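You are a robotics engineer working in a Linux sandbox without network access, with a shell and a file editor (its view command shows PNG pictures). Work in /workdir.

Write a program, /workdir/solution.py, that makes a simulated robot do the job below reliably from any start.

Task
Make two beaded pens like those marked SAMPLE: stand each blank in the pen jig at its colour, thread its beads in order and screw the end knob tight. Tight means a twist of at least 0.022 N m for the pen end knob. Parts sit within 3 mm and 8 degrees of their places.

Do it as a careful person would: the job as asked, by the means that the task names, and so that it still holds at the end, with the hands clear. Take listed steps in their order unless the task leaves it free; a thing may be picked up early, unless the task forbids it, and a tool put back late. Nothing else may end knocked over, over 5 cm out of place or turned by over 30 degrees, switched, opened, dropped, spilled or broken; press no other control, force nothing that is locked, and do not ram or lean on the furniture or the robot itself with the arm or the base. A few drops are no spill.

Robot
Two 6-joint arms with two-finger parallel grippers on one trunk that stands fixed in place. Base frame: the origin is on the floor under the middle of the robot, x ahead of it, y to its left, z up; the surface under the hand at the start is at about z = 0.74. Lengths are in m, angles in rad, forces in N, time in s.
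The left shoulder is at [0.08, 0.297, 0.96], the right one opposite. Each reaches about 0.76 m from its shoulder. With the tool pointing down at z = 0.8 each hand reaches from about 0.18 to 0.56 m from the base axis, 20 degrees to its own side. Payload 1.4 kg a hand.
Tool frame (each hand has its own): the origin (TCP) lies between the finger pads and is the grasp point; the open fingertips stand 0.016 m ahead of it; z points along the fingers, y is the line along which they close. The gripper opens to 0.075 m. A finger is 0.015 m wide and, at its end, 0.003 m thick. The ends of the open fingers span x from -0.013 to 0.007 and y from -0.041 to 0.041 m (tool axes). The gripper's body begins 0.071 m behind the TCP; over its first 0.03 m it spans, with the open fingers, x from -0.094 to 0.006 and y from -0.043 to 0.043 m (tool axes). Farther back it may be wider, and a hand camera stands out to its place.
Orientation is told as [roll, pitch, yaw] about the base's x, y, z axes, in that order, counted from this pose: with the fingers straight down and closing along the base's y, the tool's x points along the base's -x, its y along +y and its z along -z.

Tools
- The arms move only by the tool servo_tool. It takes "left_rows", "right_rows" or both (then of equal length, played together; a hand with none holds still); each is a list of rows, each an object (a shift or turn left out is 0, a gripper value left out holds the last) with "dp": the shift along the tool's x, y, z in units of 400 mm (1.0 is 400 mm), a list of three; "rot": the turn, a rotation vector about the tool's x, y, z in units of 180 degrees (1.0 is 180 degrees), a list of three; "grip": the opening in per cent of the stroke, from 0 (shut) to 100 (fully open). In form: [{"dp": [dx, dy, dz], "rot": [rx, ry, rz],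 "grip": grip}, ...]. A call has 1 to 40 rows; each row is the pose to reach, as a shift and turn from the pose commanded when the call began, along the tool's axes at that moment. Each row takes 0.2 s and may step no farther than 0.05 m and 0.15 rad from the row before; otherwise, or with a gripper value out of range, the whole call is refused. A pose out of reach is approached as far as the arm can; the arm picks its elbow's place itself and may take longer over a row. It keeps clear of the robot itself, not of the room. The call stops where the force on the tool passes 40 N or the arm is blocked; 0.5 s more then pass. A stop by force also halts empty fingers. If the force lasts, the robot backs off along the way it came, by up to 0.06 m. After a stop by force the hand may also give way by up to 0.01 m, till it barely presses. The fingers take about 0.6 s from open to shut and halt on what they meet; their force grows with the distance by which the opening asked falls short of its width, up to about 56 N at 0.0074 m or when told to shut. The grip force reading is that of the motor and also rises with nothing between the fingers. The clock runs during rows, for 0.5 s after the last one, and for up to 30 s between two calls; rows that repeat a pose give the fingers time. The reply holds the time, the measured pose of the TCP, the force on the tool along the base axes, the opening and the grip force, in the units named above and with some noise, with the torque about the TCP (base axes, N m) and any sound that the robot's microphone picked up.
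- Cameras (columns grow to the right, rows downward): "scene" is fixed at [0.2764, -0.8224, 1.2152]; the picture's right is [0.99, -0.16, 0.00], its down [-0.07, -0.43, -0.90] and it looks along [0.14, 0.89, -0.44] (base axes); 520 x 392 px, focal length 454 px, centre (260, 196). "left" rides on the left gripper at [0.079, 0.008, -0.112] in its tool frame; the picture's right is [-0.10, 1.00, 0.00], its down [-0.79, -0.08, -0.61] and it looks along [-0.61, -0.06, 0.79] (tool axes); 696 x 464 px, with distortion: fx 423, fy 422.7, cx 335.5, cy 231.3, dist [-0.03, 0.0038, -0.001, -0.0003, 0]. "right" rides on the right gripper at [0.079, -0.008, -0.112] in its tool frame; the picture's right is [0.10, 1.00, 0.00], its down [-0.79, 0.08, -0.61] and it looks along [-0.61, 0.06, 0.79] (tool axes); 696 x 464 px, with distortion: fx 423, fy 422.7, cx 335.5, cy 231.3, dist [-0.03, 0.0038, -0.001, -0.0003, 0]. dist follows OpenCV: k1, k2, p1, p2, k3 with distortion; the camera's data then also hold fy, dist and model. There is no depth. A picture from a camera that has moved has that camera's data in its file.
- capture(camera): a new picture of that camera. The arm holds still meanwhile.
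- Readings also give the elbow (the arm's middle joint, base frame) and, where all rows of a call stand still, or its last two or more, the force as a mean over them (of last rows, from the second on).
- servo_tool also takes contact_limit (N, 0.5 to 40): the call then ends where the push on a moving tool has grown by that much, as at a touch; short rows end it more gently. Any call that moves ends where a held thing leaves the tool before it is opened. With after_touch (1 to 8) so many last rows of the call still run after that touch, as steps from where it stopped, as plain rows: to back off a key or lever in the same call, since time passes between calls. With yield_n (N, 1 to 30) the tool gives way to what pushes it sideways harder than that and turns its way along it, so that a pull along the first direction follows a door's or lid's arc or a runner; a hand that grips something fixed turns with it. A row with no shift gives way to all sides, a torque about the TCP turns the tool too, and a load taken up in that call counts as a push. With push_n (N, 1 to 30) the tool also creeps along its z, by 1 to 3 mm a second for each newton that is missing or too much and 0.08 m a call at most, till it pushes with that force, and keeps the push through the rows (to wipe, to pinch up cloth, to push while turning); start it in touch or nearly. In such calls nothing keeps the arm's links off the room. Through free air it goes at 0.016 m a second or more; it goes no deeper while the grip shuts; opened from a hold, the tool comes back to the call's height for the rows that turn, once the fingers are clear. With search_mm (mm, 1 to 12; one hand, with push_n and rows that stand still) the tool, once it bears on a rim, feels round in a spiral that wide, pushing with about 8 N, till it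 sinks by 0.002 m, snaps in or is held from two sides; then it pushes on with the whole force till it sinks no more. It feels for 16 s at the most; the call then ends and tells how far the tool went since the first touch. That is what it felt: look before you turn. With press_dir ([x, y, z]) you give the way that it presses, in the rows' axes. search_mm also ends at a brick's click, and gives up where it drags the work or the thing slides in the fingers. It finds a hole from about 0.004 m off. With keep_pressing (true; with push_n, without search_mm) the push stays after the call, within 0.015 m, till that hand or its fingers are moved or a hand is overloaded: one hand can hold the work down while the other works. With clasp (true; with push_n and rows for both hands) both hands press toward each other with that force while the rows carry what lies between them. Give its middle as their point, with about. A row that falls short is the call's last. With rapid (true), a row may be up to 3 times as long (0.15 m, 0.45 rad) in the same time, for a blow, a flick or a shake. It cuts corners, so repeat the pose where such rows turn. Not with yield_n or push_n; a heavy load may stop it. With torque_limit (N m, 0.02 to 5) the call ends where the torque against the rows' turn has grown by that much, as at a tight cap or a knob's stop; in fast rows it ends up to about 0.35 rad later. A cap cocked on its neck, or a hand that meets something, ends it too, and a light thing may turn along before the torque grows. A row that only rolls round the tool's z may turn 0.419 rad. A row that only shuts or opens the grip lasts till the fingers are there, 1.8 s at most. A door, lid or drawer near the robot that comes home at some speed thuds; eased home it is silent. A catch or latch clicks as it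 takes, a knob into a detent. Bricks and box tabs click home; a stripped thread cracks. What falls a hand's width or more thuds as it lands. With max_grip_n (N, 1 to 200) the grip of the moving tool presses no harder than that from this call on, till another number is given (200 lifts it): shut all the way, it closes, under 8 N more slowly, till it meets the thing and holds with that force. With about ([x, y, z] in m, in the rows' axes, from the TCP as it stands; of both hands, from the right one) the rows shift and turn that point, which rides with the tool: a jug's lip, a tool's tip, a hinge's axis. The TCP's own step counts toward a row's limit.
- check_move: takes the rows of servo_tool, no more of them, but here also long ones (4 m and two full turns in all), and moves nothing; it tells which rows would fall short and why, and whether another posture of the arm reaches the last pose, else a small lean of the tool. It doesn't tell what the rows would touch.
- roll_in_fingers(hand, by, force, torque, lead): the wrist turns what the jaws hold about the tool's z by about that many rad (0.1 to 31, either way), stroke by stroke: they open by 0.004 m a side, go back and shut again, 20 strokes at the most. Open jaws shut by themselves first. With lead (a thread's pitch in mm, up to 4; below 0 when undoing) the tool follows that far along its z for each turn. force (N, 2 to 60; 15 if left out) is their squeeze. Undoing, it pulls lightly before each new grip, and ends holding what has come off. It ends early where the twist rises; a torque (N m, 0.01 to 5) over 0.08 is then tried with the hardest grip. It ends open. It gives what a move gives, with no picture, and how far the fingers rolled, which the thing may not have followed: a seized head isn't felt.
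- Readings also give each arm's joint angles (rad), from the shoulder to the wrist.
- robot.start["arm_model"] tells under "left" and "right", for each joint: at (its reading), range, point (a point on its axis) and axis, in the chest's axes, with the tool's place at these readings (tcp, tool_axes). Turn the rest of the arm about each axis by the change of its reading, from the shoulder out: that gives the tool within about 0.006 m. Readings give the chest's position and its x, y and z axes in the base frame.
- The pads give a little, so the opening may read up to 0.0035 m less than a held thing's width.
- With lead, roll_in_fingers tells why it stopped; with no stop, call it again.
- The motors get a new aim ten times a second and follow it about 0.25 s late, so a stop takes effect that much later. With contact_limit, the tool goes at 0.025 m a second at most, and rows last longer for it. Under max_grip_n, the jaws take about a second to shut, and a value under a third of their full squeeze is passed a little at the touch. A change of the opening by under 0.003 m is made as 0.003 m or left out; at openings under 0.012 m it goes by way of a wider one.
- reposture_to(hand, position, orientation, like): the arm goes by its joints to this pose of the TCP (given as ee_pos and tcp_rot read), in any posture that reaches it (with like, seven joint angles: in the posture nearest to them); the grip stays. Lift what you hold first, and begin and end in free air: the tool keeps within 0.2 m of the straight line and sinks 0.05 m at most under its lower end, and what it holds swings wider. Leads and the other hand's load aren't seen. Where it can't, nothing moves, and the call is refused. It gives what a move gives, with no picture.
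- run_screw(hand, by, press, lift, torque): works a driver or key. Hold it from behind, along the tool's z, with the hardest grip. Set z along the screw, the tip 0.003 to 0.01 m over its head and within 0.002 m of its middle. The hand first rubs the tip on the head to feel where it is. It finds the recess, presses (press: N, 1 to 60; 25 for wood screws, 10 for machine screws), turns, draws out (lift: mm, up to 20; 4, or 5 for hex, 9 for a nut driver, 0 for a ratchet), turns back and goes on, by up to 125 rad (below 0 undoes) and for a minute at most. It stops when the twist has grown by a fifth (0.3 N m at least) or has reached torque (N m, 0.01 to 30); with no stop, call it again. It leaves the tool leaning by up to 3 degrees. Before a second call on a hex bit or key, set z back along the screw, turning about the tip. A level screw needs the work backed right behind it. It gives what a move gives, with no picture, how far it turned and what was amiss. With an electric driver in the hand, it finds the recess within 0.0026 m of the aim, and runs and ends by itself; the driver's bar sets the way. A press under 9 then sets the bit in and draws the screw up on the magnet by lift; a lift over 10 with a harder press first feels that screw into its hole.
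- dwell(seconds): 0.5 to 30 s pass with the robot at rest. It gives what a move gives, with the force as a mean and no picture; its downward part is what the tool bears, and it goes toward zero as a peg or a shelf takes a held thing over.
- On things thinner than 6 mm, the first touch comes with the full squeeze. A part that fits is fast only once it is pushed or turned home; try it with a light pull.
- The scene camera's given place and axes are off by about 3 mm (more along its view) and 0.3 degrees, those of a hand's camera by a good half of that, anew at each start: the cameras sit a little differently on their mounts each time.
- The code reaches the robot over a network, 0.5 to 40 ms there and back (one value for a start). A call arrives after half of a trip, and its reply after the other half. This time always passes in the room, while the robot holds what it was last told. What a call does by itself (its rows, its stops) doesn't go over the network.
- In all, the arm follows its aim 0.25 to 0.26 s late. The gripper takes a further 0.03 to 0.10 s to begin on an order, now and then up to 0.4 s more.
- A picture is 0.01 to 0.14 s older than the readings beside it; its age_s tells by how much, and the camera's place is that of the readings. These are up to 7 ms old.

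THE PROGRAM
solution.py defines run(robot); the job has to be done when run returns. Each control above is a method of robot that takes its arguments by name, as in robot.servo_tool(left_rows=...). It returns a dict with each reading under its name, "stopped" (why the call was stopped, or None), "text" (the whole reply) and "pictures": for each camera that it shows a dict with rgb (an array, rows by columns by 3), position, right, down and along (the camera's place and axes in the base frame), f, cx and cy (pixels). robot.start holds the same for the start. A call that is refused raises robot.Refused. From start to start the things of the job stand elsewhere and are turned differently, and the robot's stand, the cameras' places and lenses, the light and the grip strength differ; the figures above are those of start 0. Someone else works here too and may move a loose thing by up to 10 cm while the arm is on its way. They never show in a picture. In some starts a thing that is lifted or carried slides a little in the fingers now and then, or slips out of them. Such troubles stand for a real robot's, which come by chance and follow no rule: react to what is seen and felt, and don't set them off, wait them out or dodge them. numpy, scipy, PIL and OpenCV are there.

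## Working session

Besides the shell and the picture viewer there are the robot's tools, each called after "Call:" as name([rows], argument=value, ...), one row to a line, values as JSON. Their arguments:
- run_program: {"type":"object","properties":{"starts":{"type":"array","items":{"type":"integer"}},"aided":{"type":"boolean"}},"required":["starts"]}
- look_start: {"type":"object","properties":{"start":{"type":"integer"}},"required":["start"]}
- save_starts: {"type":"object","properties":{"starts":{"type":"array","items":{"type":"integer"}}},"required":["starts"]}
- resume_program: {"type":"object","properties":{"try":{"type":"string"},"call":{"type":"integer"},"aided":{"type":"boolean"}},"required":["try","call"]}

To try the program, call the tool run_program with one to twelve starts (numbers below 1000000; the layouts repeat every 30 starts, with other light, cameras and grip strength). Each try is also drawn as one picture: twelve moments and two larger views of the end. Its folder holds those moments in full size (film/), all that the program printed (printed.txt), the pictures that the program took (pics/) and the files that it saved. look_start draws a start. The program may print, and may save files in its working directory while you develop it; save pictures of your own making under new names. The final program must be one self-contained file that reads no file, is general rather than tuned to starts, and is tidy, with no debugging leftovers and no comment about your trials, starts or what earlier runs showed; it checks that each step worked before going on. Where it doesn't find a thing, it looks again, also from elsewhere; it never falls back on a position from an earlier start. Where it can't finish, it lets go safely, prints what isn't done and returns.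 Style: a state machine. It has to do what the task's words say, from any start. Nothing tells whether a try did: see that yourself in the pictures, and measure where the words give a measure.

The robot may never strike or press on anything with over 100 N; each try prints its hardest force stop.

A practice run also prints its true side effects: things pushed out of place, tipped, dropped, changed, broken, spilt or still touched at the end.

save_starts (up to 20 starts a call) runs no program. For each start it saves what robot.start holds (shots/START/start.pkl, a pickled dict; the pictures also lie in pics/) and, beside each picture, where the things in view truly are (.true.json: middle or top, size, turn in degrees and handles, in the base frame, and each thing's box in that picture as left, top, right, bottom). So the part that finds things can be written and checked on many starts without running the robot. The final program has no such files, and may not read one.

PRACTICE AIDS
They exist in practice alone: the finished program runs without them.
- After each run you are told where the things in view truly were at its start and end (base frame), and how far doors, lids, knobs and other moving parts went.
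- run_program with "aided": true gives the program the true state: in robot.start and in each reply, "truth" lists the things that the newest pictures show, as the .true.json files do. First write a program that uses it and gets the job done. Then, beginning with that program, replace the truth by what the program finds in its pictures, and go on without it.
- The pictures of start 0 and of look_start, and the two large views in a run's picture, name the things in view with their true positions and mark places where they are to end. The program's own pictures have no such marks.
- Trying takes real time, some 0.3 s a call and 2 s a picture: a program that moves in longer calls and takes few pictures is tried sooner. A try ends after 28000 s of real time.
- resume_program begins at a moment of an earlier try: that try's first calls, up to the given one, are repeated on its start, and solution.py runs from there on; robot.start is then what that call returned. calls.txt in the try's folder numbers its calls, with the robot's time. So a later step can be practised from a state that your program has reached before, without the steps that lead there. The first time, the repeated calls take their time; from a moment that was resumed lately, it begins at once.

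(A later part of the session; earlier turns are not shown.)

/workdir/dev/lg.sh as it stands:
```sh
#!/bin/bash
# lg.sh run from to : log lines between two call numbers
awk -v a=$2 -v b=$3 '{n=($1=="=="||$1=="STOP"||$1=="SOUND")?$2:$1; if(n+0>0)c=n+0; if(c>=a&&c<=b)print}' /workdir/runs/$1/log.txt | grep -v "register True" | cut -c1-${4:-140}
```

```bash
cd /workdir; cat src/60_scene*
```

```text
# ---------------------------------------------------------------- what stands on the table

JIG_TOP, SAMPLE_TOP, HOLDER_TOP = TABLE + 0.05, TABLE + 0.045, TABLE + 0.04
FELT, RIM = TABLE + 0.008, TABLE + 0.012
STANDING = TABLE + 0.055        # the height of a standing blank's origin
TIP = STANDING + BLANK_TIP      # the height of the rod's tip
STACK = 0.07                    # the beads of one pen
TRUNK = Solid(0, 0, 0, 0.858, 0, 0.336, 0.74)       # the robot's own base, with the margin that its guard keeps
CELL = 2 * MM
GRID = np.moveaxis(np.mgrid[0.17:0.8:CELL, -0.62:0.5:CELL], 0, -1)
ANY_WAY = Rotation.random(700, random_state=0).as_matrix()


@dataclass(eq=False)
class Part:
    kind: Kind
    pose: Pose
    quality: float = 0.0
    checked: bool = False       # a hand has had a close look at it

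    @property
    def axis(self):
        return self.pose.R[:, 2]

    @property
    def claim(self):
        """Which of two fits at one place to believe; a knob is so plain that a bead would fit as one too."""
        return self.quality - 0.25 * (self.kind is KNOB)

    @property
    def upright(self):
        return abs(self.axis[2]) > math.cos(12 * DEG)

    @property
    def solids(self):
        body = Solid.around(self.pose.apply(self.kind.points))
        if self.kind.blank:
            return [body, Solid.around(self.pose.apply(lathe((1.5, BLANK_FOOT / MM), (1.5, BLANK_TIP / MM))))]
        if not self.kind.square and abs(self.axis[2]) > 0.99:
            return [Solid(body.x, body.y, body.low, body.high, self.kind.radius)]
        return [body]


def distinct(parts):
    """Of several fits at one place only the likeliest."""
    kept = []
    for part in sorted(filter(None, parts), key=lambda part: -part.claim):
        if all(norm(part.pose.p - other.pose.p) > 0.012 for other in kept):
            kept.append(part)
    return kept


def mosaic(views, z, solids=()):
    """The median of what the pictures show at one height, as hue, saturation and brightness on the grid."""
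    points = np.dstack([GRID, np.full(GRID.shape[:2], z)])
    layers = []
    for view in views:
        colour = view.table_colour()
        exposure = 1 if colour is None else 100 / np.mean(colour * view.gain)
        image = view.balanced() * np.float32(exposure)
        image[view.cover(5) | view.mask([solid.corners for solid in solids], 2)] = np.nan
        pixels, sight = view.project(points), points - view.camera.p
        layers.append(sample(image, pixels))
        layers[-1][~view.inside(pixels) | (norm(sight) > 0.52) | (unit(sight)[..., 2] > -0.45)
                   | (sight @ view.camera.R[:, 2] < 0.05)] = np.nan
    layers = np.sort(layers, 0)
    count = np.isfinite(layers).sum(0, keepdims=True)
    return to_hsv(np.nan_to_num(np.take_along_axis(layers, count // 2, 0)[0]))


def peaks(response, count, least):
    """The grid places of the highest local maxima."""
    tops = np.argwhere((response == cv2.dilate(response, np.ones((7, 7)))) & (response > least))
    return [GRID[tuple(top)] for top in sorted(tops, key=lambda top: -response[tuple(top)])[:count]]


def blobs(image, sigma=2.6):
    """High at bright spots, but not along bright lines."""
    across, down = slopes(blur(image, sigma))
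    (xx, xy), (_, yy) = slopes(across), slopes(down)
    return -4 * sigma ** 2 * ((xx + yy) / 2 + np.hypot((xx - yy) / 2, xy))


def evened(hsv):
    """A mosaic with the shading of the table taken out."""
    usual = cv2.medianBlur(np.uint8(np.where(hsv[..., 2] > 0, hsv[..., 2], 100).clip(0, 255)), 21)
    return hsv * np.dstack([np.ones(usual.shape + (2,)), 100 / np.clip(usual, 50, 125)])


def cell_at(place):
    return tuple(np.clip(np.round((place[:2] - GRID[0, 0]) / CELL).astype(int), 0, np.array(GRID.shape[:2]) - 1))


def footprint(solids, grow):
    mask = np.zeros(GRID.shape[:2], np.uint8)
    for solid in solids:
        corners = (dataclasses.replace(solid, radius=solid.radius + grow).corners[:, :2] - GRID[0, 0]) / CELL
        cv2.fillConvexPoly(mask, cv2.convexHull(np.int32(np.round(corners[:, ::-1]))), 1)
    return mask > 0


def patches_of(kind, point, views, solids=(), most=5, margin=0.012):
    """Evidence from the nearest pictures in which the point is in plain view."""
    patches = []
    for view in sorted(views, key=lambda view: norm(view.camera.p - point)):
        pixel = view.project(point)
        if view.camera.local(point)[2] > 0.05 and view.inside(pixel, 8) and len(patches) < most:
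            hidden = view.cover(2) | view.mask([s.corners for s in solids if s.may_hide(point, view.camera.p)], 2)
            if not hidden[int(pixel[1]), int(pixel[0])]:
                patches.append(Patch(view, Pose(point, np.eye(3)), kind, hidden, margin))
    return patches


def stub(blank):
    """What shows of a standing blank's barrel, about the blank's own origin."""
    return Kind(blank.name, blank.colour, lathe((6, 0), (6, 35)), bores=(), cut=(-1,))


def scatter(point, reach, step, turns=(0,)):
    offsets = np.arange(-reach, reach + step / 2, step)
    return [Pose(point + [dx, dy, 0], rot_z(turn)) for dx in offsets for dy in offsets for turn in turns]


def fit_upright(kind, point, views, solids=(), reach=0.006, turns=(0,)):
    """Fit an upright thing whose height is known."""
    patches = patches_of(kind, point, views, solids, margin=reach + 0.008)
    if not patches:
        return Fit(Pose(point, np.eye(3)), 0.0, 0.0, 0.0)
    return fit_pose(patches, scatter(point, reach, reach / 3, turns), np.diag([reach / 3, reach / 3, MM]),
                    (0, 0, 0.06 * (len(turns) > 1)), lambda p, R: 0.02 * ((p[:, 2] - point[2]) / MM) ** 2)


class Scene:
    """The jig, the samples, the loose things and how far each pen has got."""

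    def __init__(self):
        self.holes = {}         # the mouth of each colour's hole in the jig
        self.samples = {}       # the origin of each colour's sample pen
        self.fixtures = []
        self.holder = []
        self.boards = []
        self.clutter = []
        self.parts = []
        self.pens = {}          # what is threaded on each blank that stands in the jig

    def on_axis(self, name, z):
        return np.r_[self.holes[name][:2], z]

    def progress(self, name):
        """How many parts a pen bears; -1 before its blank stands."""
        return len(self.pens[name]) if name in self.pens else -1

    def stack_top(self, name, count=None):
        """The height up to which a pen is filled by its first so many parts."""
        return STANDING + BLANK_COLLAR + sum(kind.height for kind in self.pens[name][:count])

    def pen_solids(self, name):
        x, y, _ = self.holes[name]
        collar, top = self.stack_top(name, 0), self.stack_top(name) + 0.004 * (KNOB in self.pens[name])
        solids = [Solid(x, y, TABLE, collar, 0.008), Solid(x, y, TABLE, TIP, 0.004)]
        return solids + [Solid(x, y, collar, top, 0.013)] * bool(self.pens[name])

    def tall_solids(self, without=None):
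        return (self.fixtures + self.holder + [s for name in self.pens if name != without for s in self.pen_solids(name)]
                + [s for part in self.parts if part.kind.blank and part is not without for s in part.solids])

    def space(self, without=None):
        """Everything that the arms have to keep clear of, but for one part or the pen of one colour."""
        solids = self.tall_solids(without) + self.clutter + [TRUNK]
        solids += [s for part in self.parts if not part.kind.blank and part is not without for s in part.solids]
        for board in self.boards:
            solids.append(dataclasses.replace(board, high=FELT))
            for sign in (-1, 1):
                end, side = board.frame.apply(sign * (board.halves - 2 * MM) * np.eye(3)[:2])
                solids += [Solid(*end[:2], TABLE, RIM, 0, 4 * MM, board.width, board.yaw),
                           Solid(*side[:2], TABLE, RIM, 0, board.length, 4 * MM, board.yaw)]
        return Space(solids)

    def supports(self, point):
        """The heights on which a thing at this place may rest."""
        for board in self.boards:
            inside = (board.halves - abs(board.frame.local(point)))[:2].min()
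            if inside > -0.008:
                return np.array([FELT] if inside > 0.014 else [TABLE, FELT, RIM])
        return np.array([TABLE])

    def seat(self, part):
        """Where a loose part's origin is if it rests squarely on what is under it."""
        gaps = self.supports(part.pose.p) - part.pose.apply(part.kind.points)[:, 2].min()
        return part.pose.p + UP * (0 if part.kind.blank else min(gaps, key=abs))

    def find_fixtures(self, views):
        """The jig and the block of samples each bear a pink and a teal ring, the one on wood, the other on white."""
        top = mosaic(views, (JIG_TOP + SAMPLE_TOP) / 2)
        distance = norm(np.moveaxis(np.mgrid[-10:11, -10:11], 0, -1)) * CELL
        ring, land = abs(distance - 0.0105) < 0.003, distance > 0.016
        template = np.float32(ring / ring.sum() - 0.5 * land / land.sum())
        pinks, teals = (peaks(cv2.filter2D(kind.colour.likeness(top), -1, template), 8, 0.12) for kind in RINGS.values())
        pairs = [(a, b) for a in pinks for b in teals if abs(norm(a - b) - 0.07) < 0.012]
        saturation = blur(top[..., 1], 3)
        jigs, samples = [], []
        for pair in pairs:
            if saturation[cell_at(np.mean(pair, 0))] > 0.17:
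                jigs.append([fit_upright(kind, np.r_[place, JIG_TOP], views) for kind, place in zip(RINGS.values(), pair)])
            else:
                samples.append([fit_upright(stub(kind), np.r_[place, STANDING - JIG_TOP + SAMPLE_TOP], views, reach=0.012)
                                for kind, place in zip(BLANKS.values(), pair)])
        if not jigs or not samples:
            raise Setback('the jig or the samples are not in view')
        rings, pens = (max(options, key=lambda fits: min(fit.quality for fit in fits)) for options in (jigs, samples))
        if min(fit.quality for fit in rings + pens) < 0.5:
            raise Setback('the jig or the samples are not seen clearly')
        self.holes = {name: np.r_[fit.pose.p[:2], JIG_TOP] for name, fit in zip(BLANKS, rings)}
        self.samples = {name: fit.pose.p for name, fit in zip(BLANKS, pens)}
        self.fixtures = [Solid(x, y, TABLE, TABLE + 0.185, 0.012) for x, y, _ in self.samples.values()]
        for (a, b), high in ((self.holes.values(), JIG_TOP), (self.samples.values(), SAMPLE_TOP)):
            x, y, _ = (a + b) / 2
            self.fixtures += [Solid(x, y, TABLE, high, 0, 0.13, 0.06, heading(a - b)),
                              Solid(x, y, TABLE, TABLE + 0.003, 0, 0.17, 0.02, heading(a - b))]

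    def read_sample(self, name, views):
        """The row of beads, from the collar up, that best explains a sample pen; each picture may be a little off in height."""
        collar = self.samples[name] + BLANK_COLLAR * UP
        full, slack = round(STACK / MM), 6
        worth = {}
        for kind in BEADS:
            centres = collar + (np.arange(-slack, full + slack) * MM + kind.height / 2)[:, None] * UP
            patches = patches_of(kind, collar + STACK / 2 * UP, views, most=6, margin=0.042)
            worth[kind] = round(kind.height / MM), np.array([patch.colouring(centres) for patch in patches])
        if len(patches) < 2:
            raise Setback(f'the {name} sample is not in view')

        def rows(beads, height, total):
            if height == full:
                yield total.max(1).mean() / full - 0.02 * len(beads), beads
            for kind, (step, table) in worth.items():
                if height + step <= full:
                    yield from rows(beads + [kind], height + step, total + step * table[:, height:height + 2 * slack + 1])

        merit, beads = max(rows([], 0, 0), key=lambda row: row[0])
        if merit < 0.25:
            raise Setback(f'the {name} sample is not seen clearly')
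        return beads

    def find_loose(self, views):
        """Make the list of loose things anew."""
        self.holder, self.boards, self.clutter, self.parts = [], [], [], []
        self.find_holder(views)
        self.find_lying_blanks(views)
        low = mosaic(views, RIM, self.tall_solids())
        self.find_boards(BOARD.colour.likeness(low), views)
        layers = [evened(layer) for layer in (low, *(mosaic(views, z, self.tall_solids()) for z in (TABLE + 0.006, FELT + 0.012)))]
        found = []
        for kind in BEADS + [KNOB]:
            response = np.max([blobs(kind.colour.likeness(layer)) for layer in layers[:2 + (kind is KNOB)]], 0)
            for place in peaks(response, 18 if kind is GOLD else 10, 0.18):
                found.append(self.locate(kind, np.r_[place, self.supports(np.r_[place, 0])[0] + kind.height / 2], views))
        found = distinct(found)
        glaring = [part for part in found if part.kind in PALE and part.quality < 1.3]
        self.parts += distinct(found + [self.locate(GOLD, part.pose.p, views) for part in glaring])       # it may mirror a lamp
        known = footprint(self.tall_solids() + self.boards + [s for part in self.parts for s in part.solids], 0.008)
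        odd = (low[..., 2] > 0) & ~known & ((low[..., 1] > 0.25) | (abs(low[..., 2] - 105) > 60))
        odd = cv2.morphologyEx(cv2.morphologyEx(np.uint8(odd), cv2.MORPH_CLOSE, np.ones((3, 3))), cv2.MORPH_OPEN, np.ones((4, 4)))
        labels, count = ndimage.label(odd)
        for label in range(1, count + 1):
            solid = Solid.around(np.c_[GRID[labels == label], np.full((labels == label).sum(), TABLE)])
            solid.high += 0.026 if min(solid.length, solid.width) < 0.045 else 0.15
            self.clutter.append(solid)

    def find_holder(self, views):
        wood = WOOD.likeness(mosaic(views, HOLDER_TOP)) * ~footprint(self.fixtures, 0.008)
        for place in peaks(blur(wood, 10), 1, 0.45):
            holder = fit_upright(HOLDER, np.r_[place, HOLDER_TOP - HOLDER.height / 2], views, self.tall_solids(),
                                 0.021, np.arange(0, 180, 9) * DEG).pose
            self.holder = [Solid(*holder.p[:2], TABLE, HOLDER_TOP, 0, *HOLDER.size[:2], heading(holder.R[:, 0]))]
            for kind in (kind for name, kind in BLANKS.items() if name not in self.pens):
                fits = [fit_upright(stub(kind), np.r_[holder.apply([x, 0, 0])[:2], STANDING - MM], views, reach=0.009)
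                        for x in (-0.03, 0.03)]
                best = max(fits, key=lambda fit: fit.quality)
                if best.quality > 0.7:
                    self.parts.append(Part(kind, best.pose, best.quality))

    def find_lying_blanks(self, views):
        for name, kind in BLANKS.items():
            if name not in self.pens and all(part.kind is not kind for part in self.parts):
                places = peaks(blur(kind.colour.likeness(mosaic(views, FELT, self.tall_solids())), 7), 4, 0.1)
                found = [self.locate_blank(Part(kind, Pose(np.r_[place, FELT], rot_y(90 * DEG))), views) for place in places]
                self.parts += sorted(filter(None, found), key=lambda part: part.quality)[-1:]

    def find_boards(self, wood, views):
        offsets = np.moveaxis(np.mgrid[-56:57, -56:57], 0, -1) * CELL
        turns = np.arange(0, 180, 2) * DEG
        responses = []
        for turn in turns:
            inside = (BOARD.size[:2] / 2 - abs(offsets @ rot_z(turn)[:2, :2])).min(-1)
            rim, felt = abs(inside - 2 * MM) < 3 * MM, inside > 8 * MM
            responses.append(cv2.filter2D(wood, -1, np.float32(rim / rim.sum() - felt / felt.sum()), borderType=cv2.BORDER_CONSTANT))
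        for place in peaks(np.max(responses, 0), 6, 0.41):
            if all(norm(place - [board.x, board.y]) > 0.09 for board in self.boards):
                turn = turns[np.argmax([response[cell_at(place)] for response in responses])]
                fit = fit_upright(BOARD, np.r_[place, RIM - BOARD.height / 2], views, self.tall_solids(), 0.003,
                                  (turn - DEG, turn + DEG))
                self.boards.append(Solid(*fit.pose.p[:2], TABLE, RIM, 0, *BOARD.size[:2], heading(fit.pose.R[:, 0])))

    def locate(self, kind, point, views):
        """The part of this kind that rests near a point, however it lies; None if the pictures show none."""
        patches = patches_of(kind, point, views, self.tall_solids())
        if not patches:
            return None
        supports = self.supports(point)

        def doubt(positions, rotations):
            lowest = positions[:, 2] + (rotations[:, 2] @ kind.points.T).min(1)
            return (0.012 * (abs(lowest[:, None] - supports).min(1) / MM) ** 2
                    + (0.2 if len(supports) == 1 else 0.08) * kind.unsteadiness(rotations))

        def resting(place, R):
            return [Pose(np.r_[place[:2], support - (kind.points @ R[2]).min()], R) for support in supports]

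        turns = np.arange(0, 180, 15) * DEG if kind.square else (0,)
        guesses = [pose for guess in scatter(point, 0.005, 0.0025, turns) for pose in resting(guess.p, guess.R)]
        best = forgiving(patches, fit_pose(patches, guesses, 1.5 * MM * np.eye(3), (0, 0, 0.12 * kind.square), doubt))
        close = np.mean([patch.close for patch in patches])
        if best.quality < (0.1 if close >= 0.5 else 0.4):
            return None
        guesses = [pose for R in ANY_WAY[::len(supports)] for pose in resting(best.pose.p, R)]
        if kind.ribbed and close >= 0.5:
            lying = scatter((point + best.pose.p) / 2, 0.005, 0.0025, np.arange(0, 360, 20) * DEG)
            guesses += [pose for guess in lying for pose in resting(guess.p, guess.R @ rot_y(90 * DEG))]
        turn = (0.15, 0.15, 0.15 * kind.square)
        tilted = forgiving(patches, fit_pose(patches, guesses, 1.5 * MM * np.eye(3), turn, doubt, 12, 8))
        if tilted.score > best.score + 0.09 and not Part(kind, tilted.pose).upright:
            best = tilted
        quality = best.quality * min(1.0, 0.55 + 0.25 * best.seen * len(patches))
        return Part(kind, best.pose, quality) if quality > (0.45 + 0.4 * close if kind is KNOB else 0.7 + 0.22 * close) else None

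    def locate_blank(self, guess, views):
        """The blank that stands or lies near a guess; the rod tells which way a lying one points."""
        kind, point = guess.kind, guess.pose.p
        if guess.upright:
            fit = fit_upright(stub(kind), point, views, reach=0.009)
            return Part(kind, fit.pose, fit.quality) if fit.quality > 0.7 else None
        solids = self.tall_solids(guess)
        patches = patches_of(kind, point, views, solids, margin=0.024)
        if not patches:
            return None
        guesses = [Pose(pose.p, pose.R @ rot_y(90 * DEG)) for pose in scatter(point, 0.016, 0.004, np.arange(0, 180, 10) * DEG)]
        fit = forgiving(patches, fit_pose(patches, guesses, 2 * MM * np.eye(3), (0.08, 0.08, 0), rounds=12,
                                          doubt=lambda p, R: 0.003 * ((p[:, 2] - FELT) / MM) ** 2 + R[:, 2, 2] ** 2))

        def rod_shows(pose):
            patches = patches_of(ROD, pose.apply(ROD_MIDDLE), views, solids)
            pose = Pose(pose.apply(ROD_MIDDLE), pose.R)
            return track(patches, pose, 0.003, (0.03, 0.03, 0)).score if patches else 0.0

        pose = max(fit.pose, Pose(fit.pose.p, fit.pose.R @ rot_x(math.pi)), key=rod_shows)
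        return Part(kind, pose, fit.quality) if fit.quality > 0.8 else None

    def shows_part(self, name, index, views):
        """Whether the pictures show a pen's part, or at -1 its barrel, where it belongs; None if they cannot tell.

        A bead counts as missing only where the bare rod shows in its place."""
        if index < 0:
            kind, point = stub(BLANKS[name]), self.on_axis(name, STANDING)
        else:
            kind = self.pens[name][index]
            point = self.on_axis(name, self.stack_top(name, index) + kind.height / 2)
        patches = patches_of(kind, point, views, self.tall_solids(name))
        if not patches:
            return None
        pose = Pose(point, NO_TURN)
        shown = bool(forgiving(patches, track(patches, pose, 0.006, (0, 0, 1.0 * kind.square), 0.1)).quality > kind.least)
        if shown or index < 0:
            return shown
        half = kind.height / 2 / MM - 1
        patches = patches_of(Kind('rod', BRASS, lathe((1.5, -half), (1.5, half)), bores=(), cut=(-1, 1)), point, views, self.tall_solids(name))
        return False if patches and forgiving(patches, track(patches, pose, 0.006, trust=0.1, free=SIDEWAYS)).quality > 0.7 else None
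```

```bash
cd /workdir; cat src/80_job*
```

```text
# ---------------------------------------------------------------- the job

PATIENCE = 5            # setbacks of one step before its pen is given up
SQUEEZE = 18.0
ROD_SLOPES = (-8, 3, 14, 26)        # degrees, at which the rod's tip is best watched
NUDGES = np.array([0, 0, 1.2, -1.2, 2.4, -2.4]) * MM        # how far ahead of the rod to aim, one try after the other
TWIST = 0.045           # N m at which a stroke on the knob ends; tight is 0.022


class State(enum.Enum):
    SURVEY = 'survey'
    CHOOSE = 'choose'
    INSPECT = 'inspect'
    PICK = 'pick'
    SET_DOWN = 'set_down'
    STAND = 'stand'
    THREAD = 'thread'
    START_KNOB = 'start_knob'
    TEST_KNOB = 'test_knob'
    TIGHTEN = 'tighten'
    RECOVER = 'recover'
    FINISH = 'finish'
    DONE = 'done'


class Job:
    """The state machine. Each state is a method that returns the next state or raises a Setback."""

    def __init__(self, robot):
        self.rig = Rig(robot)
        self.scene = Scene()
        self.planner = Planner(self.rig, self.scene)
        self.state = State.SURVEY
        self.recipes = {}       # what each sample bears, from the collar up
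        self.tight = set()
        self.setbacks = collections.Counter()
        self.step = None        # the pen in work, and how many parts it has; -1 before its blank stands
        self.part = None        # the loose part that is to be picked
        self.hand = None
        self.held = None        # the part in that hand: its pose in tool axes, the end that goes first at -z
        self.facing = None      # the tool's axes for bringing it to the jig
        self.exits = {}         # the shift that takes a hand out of a narrow place
        self.tours = 0
        self.errands = []       # parts that have to be moved away from the jig while it is empty, each with its step
        self.retried = False    # the held part has had its second go at the jig
        self.misses = 0         # how often the held knob has missed the thread
        self.seated = None      # the tool's pose with the held knob on the rod, while the pen may hang on it

    def advance(self):
        try:
            self.state = getattr(self, self.state.value)()
        except (Setback, self.rig.robot.Refused) as trouble:
            print(f'{self.state.value}: {trouble}')
            self.setbacks[self.step] += 1
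            hopeless = self.setbacks[self.step] > PATIENCE + 2 or self.setbacks[None] >= PATIENCE
            self.state = State.FINISH if hopeless else State.RECOVER

    # ------------------------------------------------------------ states

    def survey(self):
        """Look the table over with both hands; the first time, also calibrate and read the samples."""
        rig, scene = self.rig, self.scene
        views = self.tour()
        if not self.recipes:
            calibrate(rig.hands, views)
            scene.find_fixtures(views)
        scene.find_loose(views)
        if not self.recipes:
            self.recipes = {name: scene.read_sample(name, self.look_at(origin + 0.075 * UP, (10, 22), (0.2, 0.25, 0.3)) + views)
                            + [KNOB] for name, origin in scene.samples.items()}
        steps = {kind: (name, recipe.index(kind)) for name, recipe in self.recipes.items() for kind in recipe}
        self.errands = [(part, steps[part.kind]) for part in scene.parts
                        if not scene.pens and part.kind in steps and self.setbacks[steps[part.kind]] < 2
                        and self.planner.hemmed_in(part, steps[part.kind][0], self.recipes)]
        return State.CHOOSE

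    def choose(self):
        """After the errands both blanks come first, then all beads, then the knobs."""
        self.part = None
        if self.errands:
            self.part, self.step = self.errands.pop()
            return State.INSPECT
        steps = [(name, self.scene.progress(name)) for name in BLANKS if name not in self.tight]
        steps = [step for step in steps if self.setbacks[step] < PATIENCE]
        if not steps:
            return State.FINISH

        def urgency(step):
            left = len(self.recipes[step[0]]) - step[1]
            return step[1] >= 0, left <= 1, self.setbacks[step], left

        self.step = min(steps, key=urgency)
        return State.TIGHTEN if self.step[1] == len(self.recipes[self.step[0]]) else State.INSPECT

    def inspect(self):
        """Look closely at the likeliest part till one proves to be of the wanted kind."""
        scene, kind = self.scene, self.wanted
        group = LOOKALIKES if kind in LOOKALIKES else (kind,)
        guesses = [part for part in scene.parts if part.kind is kind or part.kind in group and not part.checked]
        if not guesses:
            raise Setback(f'no {kind.name} is in view')
        guess = max(guesses, key=lambda part: (part.kind is kind, part is self.part,
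                                               part.quality + 0.5 * ((part.kind in PALE) == (kind in PALE))))
        focus, views = guess.pose.p + 0.02 * UP * (kind.blank and guess.upright), []
        for count in (2, 4):
            views = self.look_at(focus, (40, 28, 55, 70, 82), (0.17, 0.2, 0.24, 0.3), count, views)
            fits = [scene.locate_blank(guess, views)] if kind.blank else [scene.locate(k, guess.pose.p, views) for k in group]
            found = sorted(filter(None, fits), key=lambda part: -part.claim - 0.1 * (part.kind is guess.kind))
            if found and found[0].upright and all(rival.claim < found[0].claim - 0.2 for rival in found[1:]):
                break
        scene.parts.remove(guess)
        if not found:
            if guess.quality > 1.0:
                raise Setback(f'the {guess.kind.name} is no longer where it was')
            return State.INSPECT
        self.part = found[0]
        self.part.checked = True
        scene.parts.append(self.part)
        return State.PICK if self.part.kind is kind else State.INSPECT

    def pick(self):
        rig, scene, part = self.rig, self.scene, self.part
        grasp, entry = self.approach(part)
        hand = self.hand = grasp.hand
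        hold = Pose(np.zeros(3), part.pose.R).inverse() @ grasp.pose
        views = [rig.look(hand.name)]
        solids, height = scene.tall_solids(part), scene.seat(part)[2]
        self.exits[hand] = entry
        rig.settle(hand, (follow_loose(part, views, solids, height) @ hold).shifted(0.022 * UP), 0.0015, 0.008, 1)
        views.append(rig.look(hand.name))
        part.pose = follow_loose(part, views, solids, height)
        for _ in range(3):
            goal = rig.settle(hand, part.pose @ hold, 0.0008, 0.012, 4)
            views.append(rig.look(hand.name))
            aimed, part.pose = part.pose, follow_loose(part, views, solids, height)
            if norm(part.pose.p - aimed.p) < 0.002:
                break
        surplus = (hand.pose.apply(GRIP) - goal.apply(GRIP))[2]
        if surplus > 0.0012:
            rig.glide(hand, hand.aim.shifted(-surplus * UP), step=0.002)
        rig.grip(hand, 0, max_grip_n=SQUEEZE)
        if abs(hand.gap + 0.8 * MM - grasp.width) > 0.0018:
            rig.grip(hand, grasp.gap)
            raise Setback(f'the fingers did not close on the {part.kind.name} as expected')
        scene.parts.remove(part)
        seat = squared_up(part.kind, hand.pose.inverse() @ part.pose)
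        self.take(Part(part.kind, Pose(seat.p, seat.R @ rot_x(math.pi * (grasp.end > 0)))))
        self.exits[hand] = lift_of(part) * UP
        self.withdraw(hand)
        self.retried, self.misses = False, 0
        self.check_hold([rig.look(hand.name)])
        return self.onward()

    def set_down(self):
        """Rest the held part on the table, to be grasped anew."""
        rig, hand = self.rig, self.hand
        pose, placed = self.planner.set_down(hand, self.held, self.name)
        self.park(rig.other(hand))
        self.go(hand, pose.shifted(0.04 * UP))
        rig.settle(hand, pose.shifted(0.007 * UP), 0.002, tries=2)
        self.exits[hand] = 0.05 * UP
        rig.glide(hand, hand.aim.shifted(-0.009 * UP), step=0.002)
        self.let_go()
        self.scene.parts.append(placed)
        self.setbacks[self.step] += 0.5
        return State.CHOOSE

    def stand(self):
        """Stand the held blank in the jig."""
        rig, scene, hand, name = self.rig, self.scene, self.hand, self.name
        hole = scene.holes[name]
        depth = JIG_TOP - STANDING - BLANK_FOOT
        posts = self.bring(hole, depth, hole + 0.035 * UP, (25, 38))
        for height in (0.01, 0.007, 0.007):
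            rig.settle(hand, self.hover(hole, height), 0.001, tries=4)
            side = self.watch(posts)[1]
            hole = find_marks([RINGS[name]], scene.holes[name], [side], [self.outline], across(side, hole)).pose.p
            if norm((self.foot - hole)[:2]) < 0.002 and angle_between(hand.pose.R @ self.held.axis, UP) < 2.5 * DEG:
                break
        self.exits[hand] = 0.07 * UP
        rig.glide(hand, self.sunk(hole, depth + 0.003), step=0.004, contact_limit=22)
        if hole[2] - self.foot[2] < depth - 0.015:
            raise Setback(f'the {name} blank did not go into the jig')
        scene.pens[name] = []
        self.exits[hand] = -BACK_OFF * ahead(self.facing) + 0.01 * UP
        self.let_go()
        return self.check_pen()

    def thread(self):
        """Put the held bead on the rod, take it well down and let it slide the rest of the way."""
        rig, hand = self.rig, self.hand
        tip = self.scene.on_axis(self.name, TIP)
        posts = self.bring(tip, self.descent, tip, ROD_SLOPES)
        for nudge in NUDGES:
            tip = self.line_up(tip, posts, 0.0035, nudge)
            if rig.glide(hand, self.sunk(tip, 0.0075), step=0.002):
                raise Setback(f'the {hand.name} hand was stopped at the rod')
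            seen, quality = self.see_tip(tip, self.watch(posts, threaded=True), 0.005)
            if quality > 0.4 and tip[2] - self.foot[2] > 0.004 and norm((self.foot - seen)[:2]) < 0.0022:
                break
            rig.glide(hand, self.hover(tip, 0.022), step=0.005)
        else:
            raise Setback(f'the {self.held.kind.name} does not go on the rod')
        self.exits[hand] = 0.05 * UP
        rig.glide(hand, self.sunk(tip, self.descent), step=0.004)
        self.scene.pens[self.name].append(self.held.kind)
        self.exits[hand] = -BACK_OFF * ahead(self.facing) + 0.01 * UP
        self.let_go()
        return self.check_pen()

    def start_knob(self):
        """Set the held knob on the rod and give it a first turn."""
        rig, hand = self.rig, self.hand
        tip = self.scene.on_axis(self.name, TIP)
        tip = self.line_up(tip, self.bring(tip, self.descent, tip, ROD_SLOPES), 0.0055, NUDGES[self.misses % len(NUDGES)])
        self.seated = self.sunk(tip, 0.0055)
        rig.glide(hand, self.seated, step=0.002)
        self.park(rig.other(hand))
        centre = (hand.pose @ self.held.pose).p
        yaws = headings_from(hand, hand.aim, centre, Space(self.scene.tall_solids(self.name)), self.planner.resting(hand))
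        rig.send({hand: [hand.joints_for(hand.aim.turned(rot_z(yaw), centre), 0) for yaw in yaws]})
        self.seated = hand.aim
        return State.TEST_KNOB

    def test_knob(self):
        """Lift the knob a little: if it has taken the thread, the pen comes along, and the knob can be let go."""
        rig, hand, beads = self.rig, self.hand, self.scene.pens[self.name]

        def find_bead(*places):
            view = rig.look(hand.name)
            fits = [find_marks(beads[-1:], place, [view], [self.outline], across(view, place)) for place in places]
            return view, max(fits, key=lambda fit: fit.quality).pose.p

        rig.glide(hand, self.seated, step=0.002)
        low, (_, left) = hand.pose, find_bead(self.foot - (beads[-1].height / 2 + 0.004) * UP)
        for _ in range(6):
            if hand.pose.p[2] < low.p[2] + 0.006:
                rig.glide(hand, hand.aim.shifted(0.004 * UP), step=0.002)
        lifted = hand.pose.apply(low.local(left))
        view, seen = find_bead(lifted, left)
        from_lifted, from_left = norm(view.project(np.array([lifted, left])) - view.project(seen))
        if lifted[2] - left[2] > 0.004 and from_left < from_lifted:
            self.seated, self.misses = None, self.misses + 1
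            if self.misses % len(NUDGES):
                return State.START_KNOB
            raise Setback('the knob does not take the thread')
        rig.glide(hand, self.seated, step=0.002)
        self.exits[hand], thuds = 0.035 * UP, rig.thuds
        beads.append(KNOB)
        self.let_go()
        if rig.thuds > thuds:
            beads.pop()
            raise Setback('the knob fell off the rod')
        return State.CHOOSE

    def tighten(self):
        """One hand holds the barrel while the other turns the knob, stroke by stroke, till the twist ends two strokes."""
        rig, scene, name = self.rig, self.scene, self.name
        hand, pitch, first, last, hold = self.planner.screwing(name)
        self.park(hand)
        self.hold_barrel(rig.other(hand), hold)
        top = scene.pens[name][-2]
        marks = [lowered(top, 0.011 + top.height / 2), KNOB]
        centre = scene.on_axis(name, scene.stack_top(name, -1) + 0.011)
        centres = np.array([centre, centre])        # of the knob, as the hand finds it at the end and at the start of its stroke

        def arc(start, end, rise, aside=0.0):
            yaws = np.linspace(start, end, math.ceil(abs(end - start) / YAW_STEP) + 1)
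            points = np.transpose([np.interp(yaws, (last, first), column) for column in centres.T])
            return [hand.reach(holding(point + [0, aside, rise], attitude(yaw, pitch))) for yaw, point in zip(yaws, points)]

        def allowed(end):
            """The end of the stroke, drawn in to where the robot still lets the arms come."""
            paths = [arc(middle, end, rise, -0.006 * hand.side) for rise in (0, 0.03)]
            count = min(rig.playable(hand, path) for path in paths) - int(self.setbacks[self.step])
            return middle + (end - middle) * max(count - 1, 0) / (len(paths[0]) - 1)

        middle = (first + last) / 2
        self.go(hand, holding(centre + 0.03 * UP, attitude(middle, pitch)), 0.028)
        self.exits[hand] = 0.035 * UP
        first, last = allowed(first), allowed(last)
        if first - last < 0.4:
            raise Setback(f'no room to turn the knob of the {name} pen')
        points, sights = [], []
        for start, end in ((middle, last), (last, first)):
            if rig.send({hand: arc(start, end, 0.03) + arc(end, end, 0.02)}):
                raise Setback(f'the {hand.name} hand was stopped over the knob')
            view = rig.look(hand.name)
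            fit = find_marks(marks, centre, [view], free=across(view, centre), reach=0.011)
            points.append(fit.pose.p if fit.quality > 0.5 else centre)
            sights.append(points[-1] - view.camera.p)
        centres[:] = meeting(np.array(points), sights, centre)
< truncated lines 294-301 >
...nd not turned and self.setbacks[self.step]:
                    scene.pens[name].pop()
                rig.grip(hand, 0.028)
                raise Setback(f'the fingers did not close on the knob of the {name} pen')
            stopped = rig.send({hand: arc(first, last, 0.001)[1:]}, torque_limit=TWIST)
            yaw = first + wrap(heading(ahead(hand.aim.R)) - first)
            rig.grip(hand, 0.028)
            turned += max(first - yaw, 0.5)
            stops = stops + 1 if stopped and 'torque' in stopped and first - yaw < 0.7 * (first - last) else 0
        self.withdraw(hand)
        self.park(hand)
        rig.grip(rig.other(hand), 0.04)
        self.tight.add(name)
        return State.CHOOSE

    def recover(self):
        """Get the hands free, see what the pen in work still bears, and look the table over again."""
        rig = self.rig
        if self.held and self.hand.gap < 0.002:
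            self.take(None)
        if self.seated:
            return State.TEST_KNOB
        for hand in rig.hands:
            if not (self.held and hand is self.hand) and hand.gap < 0.022:
                rig.grip(hand, 0.034)
        for hand in rig.hands:
            self.withdraw(hand)
        if self.held:
            spent, self.retried = self.retried, self.setbacks[self.step] > 2 or not self.held.kind.blank
            return State.SET_DOWN if spent else self.onward()
        if self.step and KNOB not in self.scene.pens.get(self.name, [KNOB]):
            self.take_stock()
        return State.SURVEY

    def finish(self):
        """Put down what is still held and take the hands away."""
        for _ in range(3):
            for hand in self.rig.hands:
                with contextlib.suppress(Setback, self.rig.robot.Refused):
                    if self.seated:
                        self.test_knob()
                    self.park(hand)
                    if self.held and hand is self.hand:
                        self.set_down()
        return State.DONE

    def report(self):
        for name in BLANKS:
            if name not in self.scene.pens:
                print(f'Not done: the {name} blank does not stand in the jig.')
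            elif name not in self.tight:
                missing = ', '.join(kind.name for kind in self.recipes[name][len(self.scene.pens[name]):])
                print(f'Not done: the {name} pen ' + (f'lacks {missing}.' if missing else 'is not screwed tight.'))
            else:
                print(f'The {name} pen is done.')

    # ------------------------------------------------------------ moving

    @property
    def name(self):
        return self.step[0]

    @property
    def wanted(self):
        name, count = self.step
        return BLANKS[name] if count < 0 else self.recipes[name][count]

    def onward(self):
        """The state that comes next for the held part."""
        kind = self.held.kind
        self.facing = self.planner.facing(self.hand, self.held, self.name)
        if self.facing is None or not (kind.blank or self.name in self.scene.pens):
            return State.SET_DOWN
        return State.STAND if kind.blank else State.START_KNOB if kind is KNOB else State.THREAD

    def withdraw(self, hand):
        if hand in self.exits:
            shift = self.exits.pop(hand)
            poses = (hand.aim.shifted(share * shift) for share in np.linspace(0, 1, 8)[1:])
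            poses = list(itertools.takewhile(lambda pose: hand.joints_for(pose, 0.01) is not None, poses))
            stopped = poses and self.rig.glide(hand, *poses)
            if stopped:
                raise Setback(f'the {hand.name} hand was stopped: {stopped}')

    def travel(self, hand, q, gap=None):
        self.withdraw(hand)
        self.rig.anchor(hand)
        if norm(q - hand.told) > 0.002 and not self.rig.travel(hand, q, self.scene.space(), gap):
            raise Setback(f'no free way for the {hand.name} hand')

    def go(self, hand, pose, gap=None):
        self.travel(hand, hand.reach(pose), gap)

    def park(self, hand):
        self.travel(hand, hand.rest)
        self.rig.anchor(hand)

    def approach(self, part):
        """Bring open fingers near a part for the best grasp that the arms may reach. Returns it and the shift that is left."""
        rig = self.rig
        for grasp in itertools.islice(self.planner.grasps(part, self.name), 6):
            hand, pose = grasp.hand, grasp.pose.shifted(part.pose.p)
            entry = 0.025 * UP - 0.05 * ahead(pose.R) if part.kind.blank and part.upright else 0.05 * UP
            self.park(rig.other(hand))
            self.withdraw(hand)
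            rig.anchor(hand)
            if rig.travel(hand, hand.reach(pose.shifted(entry)), self.scene.space(), grasp.gap) and rig.allows(hand, [hand.reach(pose)]):
                return grasp, entry
        raise Setback(f'the fingers cannot get at the {part.kind.name}')

    def take(self, part):
        """Note what the working hand holds."""
        self.held, self.seated = part, None
        if part is None:
            self.hand.load = np.zeros((0, 4))
        elif part.kind.blank:
            self.hand.load = np.array([(*part.pose.apply(z * UP), 0.006) for z in np.arange(BLANK_FOOT + 0.005, BLANK_TIP, 0.009)])
        else:
            self.hand.load = np.array([(*part.pose.p, norm(part.kind.points).max())])

    def let_go(self):
        self.rig.grip(self.hand, self.hand.gap + 0.015)
        self.take(None)
        self.withdraw(self.hand)

    def hold_barrel(self, hand, hold):
        """Grip the pen's barrel, feeling for the depth at which the fingers reach it but miss the beads."""
        rig, blank = self.rig, BLANKS[self.name]
        origin, forward = self.scene.on_axis(self.name, STANDING), ahead(hold.R)
        entry = 0.01 * UP - BACK_OFF * forward
        self.go(hand, hold.shifted(entry), 0.036)
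        seen = find_marks([stub(blank)], origin, [rig.look(hand.name)], free=hold.R * [0, 1, 0]).pose.p
        hold = hold.shifted(seen - origin)
        self.exits[hand] = entry
        rig.glide(hand, hold.shifted(0.008 * UP), step=0.006)
        for _ in range(4):
            rig.settle(hand, hold, 0.001, 0.008, 3)
            rig.grip(hand, 0, max_grip_n=22)
            surplus = hand.gap + MM - 2 * blank.radius
            if abs(surplus) < 0.0012:
                return
            rig.grip(hand, 0.036)
            hold = hold.shifted(-math.copysign(0.003, surplus) * forward)
        raise Setback(f'the fingers did not close on the {self.name} barrel')

    # ------------------------------------------------------------ looking

    def tour(self):
        """Pictures from both hands along the survey poses, turned a little differently each round."""
        rig = self.rig
        if self.tours:
            for hand in rig.hands:
                self.park(hand)
        turn = (0, 6, -6)[self.tours % 3]
        self.tours += 1

        def stop(hand, index):
            x, y, z, yaw, pitch, roll = SURVEY[(index + 7 * (hand is rig.right)) % len(SURVEY)]
            return hand.solve(Pose(np.array([x, y * hand.side, z]),
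                                   attitude(*np.radians([(yaw + turn) * hand.side, pitch, roll * hand.side]))))

        views = []
        rig.move_together({rig.left: stop(rig.left, 0)}, {rig.left: FULL_GAP})
        for index in range(len(SURVEY)):
            if rig.move_together({hand: stop(hand, index) for hand in rig.hands}, dict.fromkeys(rig.hands, FULL_GAP)):
                raise Setback('a hand was stopped while looking round')
            views += [rig.look(hand.name) for hand in rig.hands]
        return views

    def look_at(self, point, slopes, ranges, count=2, views=()):
        """Pictures of a point from different sides, at these slopes (degrees) and ranges; the first of each is best."""
        rig = self.rig
        views = list(views)

        def merit(sight, reach):
            apart = min([angle_between(sight, point - view.camera.p) for view in views] + [1.2])
            return apart - 4 * reach - 0.8 * abs(math.asin(-sight[2]) - slopes[0] * DEG) if apart > 0.25 else None

        for hand in sorted(rig.hands, key=lambda hand: -hand.side * point[1]):
            self.park(rig.other(hand))
            self.withdraw(hand)
            while len(views) < count:
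                posts = rig.viewpoints(hand, point, self.scene.space(), merit, ranges, np.radians(slopes))
                if not any(self.visit(hand, posts)):
                    break
                views.append(rig.look(hand.name))
            if len(views) == count:
                break
        if not views:
            raise Setback('there is no place to look from')
        return views

    def visit(self, hand, posts):
        """Take a hand to one after the other of these viewpoints, skipping those near an earlier one; yields whether it got there."""
        self.rig.anchor(hand)
        tried = []
        for q in itertools.islice(posts, 300):
            eye = (hand.pose_at(q) @ hand.mount).p
            if len(tried) < 12 and all(norm(eye - old) > (0.07 if reached else 0.02) for old, reached in tried):
                tried.append((eye, self.rig.travel(hand, q, self.scene.space(), FULL_GAP, detours=0)))
                yield tried[-1][1]

    def check_hold(self, views, threaded=False):
        if self.hand.gap < 0.002 or follow_held(self.held, self.hand, views, threaded).quality < 0.6 * self.held.kind.least:
            raise Setback(f'the {self.held.kind.name} is not held as it should be')

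    def check_pen(self):
        """See with both hands that the last part is where it belongs."""
        views = [self.rig.look(hand.name) for hand in self.rig.hands]
        if not self.scene.shows_part(self.name, self.step[1], views):
            self.take_stock()
            if self.scene.progress(self.name) <= self.step[1]:
                raise Setback(f'the {self.wanted.name} is not on its place')
        return State.CHOOSE

    def take_stock(self):
        """Look closely at the pen in work and strike out what it does not bear."""
        scene, name = self.scene, self.name
        views = self.look_at(scene.on_axis(name, scene.stack_top(name) - 0.01), (12, 25), (0.19, 0.23, 0.28), 3)
        while name in scene.pens and scene.shows_part(name, len(scene.pens[name]) - 1, views) is False:
            if scene.pens[name]:
                scene.pens[name].pop()
            else:
                del scene.pens[name]

    # ------------------------------------------------------------ lining up

    @property
    def lead(self):
        """The end of the held part that goes first, in tool axes."""
        kind = self.held.kind
        return self.held.pose.apply((BLANK_FOOT if kind.blank else -kind.height / 2) * UP)

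    @property
    def foot(self):
        return self.hand.pose.apply(self.lead)

    @property
    def descent(self):
        """How far the hand takes a part down the rod."""
        return min(0.025, TIP - self.scene.stack_top(self.name) - 0.002)

    @property
    def outline(self):
        return (self.hand.pose @ self.held.pose).apply(self.held.kind.points)

    def hover(self, spot, height):
        """The tool pose at which the held part stands upright this high over a spot."""
        R = swing(self.facing @ self.held.axis, UP) @ self.facing
        return Pose(spot + height * UP - R @ self.lead, R)

    def sunk(self, spot, depth):
        """The aim that takes the held part straight down to this depth below a spot."""
        return self.hand.aim.shifted((spot[2] - self.foot[2] - depth) * UP)

    def bring(self, spot, depth, focus, slopes):
        """Carry the held part over a spot and set the other hand to watch it go down by depth. Returns further posts."""
        rig, hand = self.rig, self.hand
        self.go(hand, self.hover(spot, 0.028))
        self.exits[hand] = 0.03 * UP
        tool = self.hover(spot, 0)
        outline = (tool @ self.held.pose).apply(self.held.kind.points)
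        others = [hole for name, hole in self.scene.holes.items() if name != self.name] + list(self.scene.samples.values())

        def merit(sight, reach):
            finger = tool.apply(finger_corners(hand.gap, -np.sign(sight @ tool.R[:, 1]), 0, 2))
            sideways = np.cross(unit(level(sight)), UP)
            return (2.5 * min(share_in_view(outline, finger, sight), 0.6) + 2 * min(abs(sideways @ ahead(tool.R)), 0.75)
                    + 25 * min(0.025, *(abs(sideways @ (pen - spot)) for pen in others)) - 5 * reach)

        work = [tool.shifted(rise * UP - back * ahead(tool.R))
                for rise, back in ((0, 0), (0.028, 0), (-depth, 0), (0.01 - depth, BACK_OFF))]
        posts = rig.viewpoints(rig.other(hand), focus, self.scene.space(), merit, (0.2, 0.24, 0.28, 0.34), np.radians(slopes), work)
        posts = (reached and rig.allows(hand, list(map(hand.reach, work))) for reached in self.visit(rig.other(hand), posts))
        if not any(posts):
            raise Setback('there is no place to watch from')
        return posts

    def watch(self, posts, threaded=False):
        """The working hand's picture and the watching hand's, which has to show the fingertips; both correct the held part's pose."""
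        rig, hand = self.rig, self.hand
        while True:
            own, side = rig.look(hand.name), rig.look(rig.other(hand).name)
            if side.inside(side.project(hand.pose.p), 20) and register(side, hand, self.outline):
                self.check_hold([own, side], threaded)
                return [own, side]
            if not any(posts):
                raise Setback(f'the {hand.name} hand is not seen from the side')

    def see_tip(self, tip, views, reach, rise=0.0):
        marks = rod_marks(self.scene.pens[self.name], TIP - self.scene.stack_top(self.name))
        return find_tip(marks, tip, views, self.outline, reach, rise)

    def line_up(self, tip, posts, height, nudge):
        """Bring the held part to a height over the rod, and ahead of it by a nudge. Returns where the rod's tip is seen."""
        rig, hand = self.rig, self.hand
        aside = nudge * ahead(self.facing)
        rig.settle(hand, self.hover(tip, 0.013), 0.002, 0.008, 2)
        for spare in (2, 1, 0):
            seen, quality = self.see_tip(level(tip) + TIP * UP, self.watch(posts), 0.011, 0.006)
            if quality > 0.85 or not (spare and any(posts)):
                break
        if quality < 0.6:
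            raise Setback(f'the rod of the {self.name} pen is not seen')
        tip = seen
        for _ in range(3):
            rig.settle(hand, self.hover(tip + aside, height), 0.0005)
            seen, quality = self.see_tip(tip, self.watch(posts), 0.003)
            tip = seen if quality > 0.6 else tip
            if norm((self.foot - tip - aside)[:2]) < 0.0009:
                break
        return tip


def run(robot):
    job = Job(robot)
    while job.state is not State.DONE:
        job.advance()
    job.report()
```

```bash
cd /workdir; sh dev/lg.sh 049_start54 0 120 160; ls runs/049_start54 runs/049_start54/ck | head -40; grep -h read_sample runs/04[0-9]*/log.txt | awk '{$1="";print}' | sort | uniq -c
```

```text
== 0 survey None t0 real0
   43 find_loose None
   51 read_sample cream ball gold spacer red book gold spacer pink ball
   57 read_sample purple cube orange cube cream ball gold spacer green ball
   grasp right 30/25 g14 z1>16/25
   grasp right 40/25 g14 z1>24/25
   grasp right -12/25 g14 z4>16/25
   grasp right 0/25 g14 z4>16/25
   grasp right 90/35 g7 z7>16/35
   grasp right 10/25 g14 z4>16/25
   grasp right 80/25 g14 z5>16/25
   grasp right -22/40 g14 z5>16/40
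   grasp right 30/30 g14 z2>72/30
== 57 inspect ('teal', 3) t77 real222
   63 locate cream ball None
   63 locate white barrel None
   63 locate end knob None
   63 locate gold spacer q1.78 at[ 569.  -164.1  742.7] tilt0 e[ 0.   0.9 -1.3] T0
   63 locate yellow daisy None
== 63 pick ('teal', 3) t100 real236
   grasp right 10/25 g14 z4>16/25
   67 follow_loose d[0. 0. 0.] e[ 0.   0.9 -1.3] T0
   68 settle n1 miss[1.8 0.8 4.6]
   69 follow_loose d[0. 0. 0.] e[ 0.   0.9 -1.3] T0
   73 settle n4 miss[0.2 0.3 1.6]
   74 follow_loose d[0. 0. 0.] e[ 0.   0.9 -1.3] T0
   76 grip 14.6 F14.9 z747.3
   78 follow_held n1 q2.79 seen0.62 loc[ 4.   0.1 13. ] tilt0.8 e[-0.6  1.6 -0.3] T1
== 78 set_down ('teal', 3) t117 real251
   81 settle n1 miss[0.4 1.7 1.6]
== 84 inspect ('pink', -1) t127 real260
   90 locate_blank q1.61 e[-1.6  2.  -0.8] T0
== 90 pick ('pink', -1) t135 real267
   grasp right 20/55 g26 z24>24/55
   94 follow_loose d[-0.6 -1.2 -2.6] e[-2.2  0.8 -3.4] T0
   95 settle n1 miss[0.5 1.  3.6]
   96 follow_loose d[ 0.4 -1.3 -2.7] e[-1.2  0.7 -3.5] T0
   99 settle n3 miss[0.2 0.2 1.1]
   100 follow_loose d[1.1 0.7 0.1] e[-0.1  1.4 -3.4] T0
   101 grip 11.3 F17.1 z813.8
   103 follow_held n1 q1.96 seen0.73 loc[17.9  0.2 23.4] tilt1.1 e[ 1.   1.8 -1.8] T1
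== 103 stand ('pink', -1) t153 real286
   109 settle n1 miss[-0.5 -0.1  2.1]
   111 follow_held n2 q1.87 seen0.72 loc[15.8  0.5 28.7] tilt0.3 e[0.8 0.9 0.2] T1
   111 find_marks pink ring q1.92 seen1.00 d[ 4.9  2.3 -1.4] at[ 503.1 -102.7  788.6] foot[-0.9 -0.3 12.2]
   116 shows_part pink -1 True
== 116 inspect ('teal', -1) t167 real301
runs/049_start54:
calls.txt
ck
events.pkl
film
film.png
log.txt
moves.txt
pens_used.py
pics
printed.txt
solution.py
v

runs/049_start54/ck:
0_survey.pkl
103_stand.pkl
116_choose.pkl
116_inspect.pkl
124_pick.pkl
142_stand.pkl
161_choose.pkl
161_inspect.pkl
169_pick.pkl
182_thread.pkl
213_choose.pkl
213_inspect.pkl
221_pick.pkl
235_recover.pkl
245_survey.pkl
290_choose.pkl
290_inspect.pkl
298_pick.pkl
314_thread.pkl
332_recover.pkl
333_thread.pkl
351_recover.pkl
352_set_down.pkl
360_choose.pkl
360_inspect.pkl
      2  read_sample None
     18  read_sample cream ball gold spacer red book gold spacer pink ball
      1  read_sample purple cube orange cube cream ball gold spacer green ball
     17  read_sample purple cube yellow daisy white barrel gold spacer green ball
```

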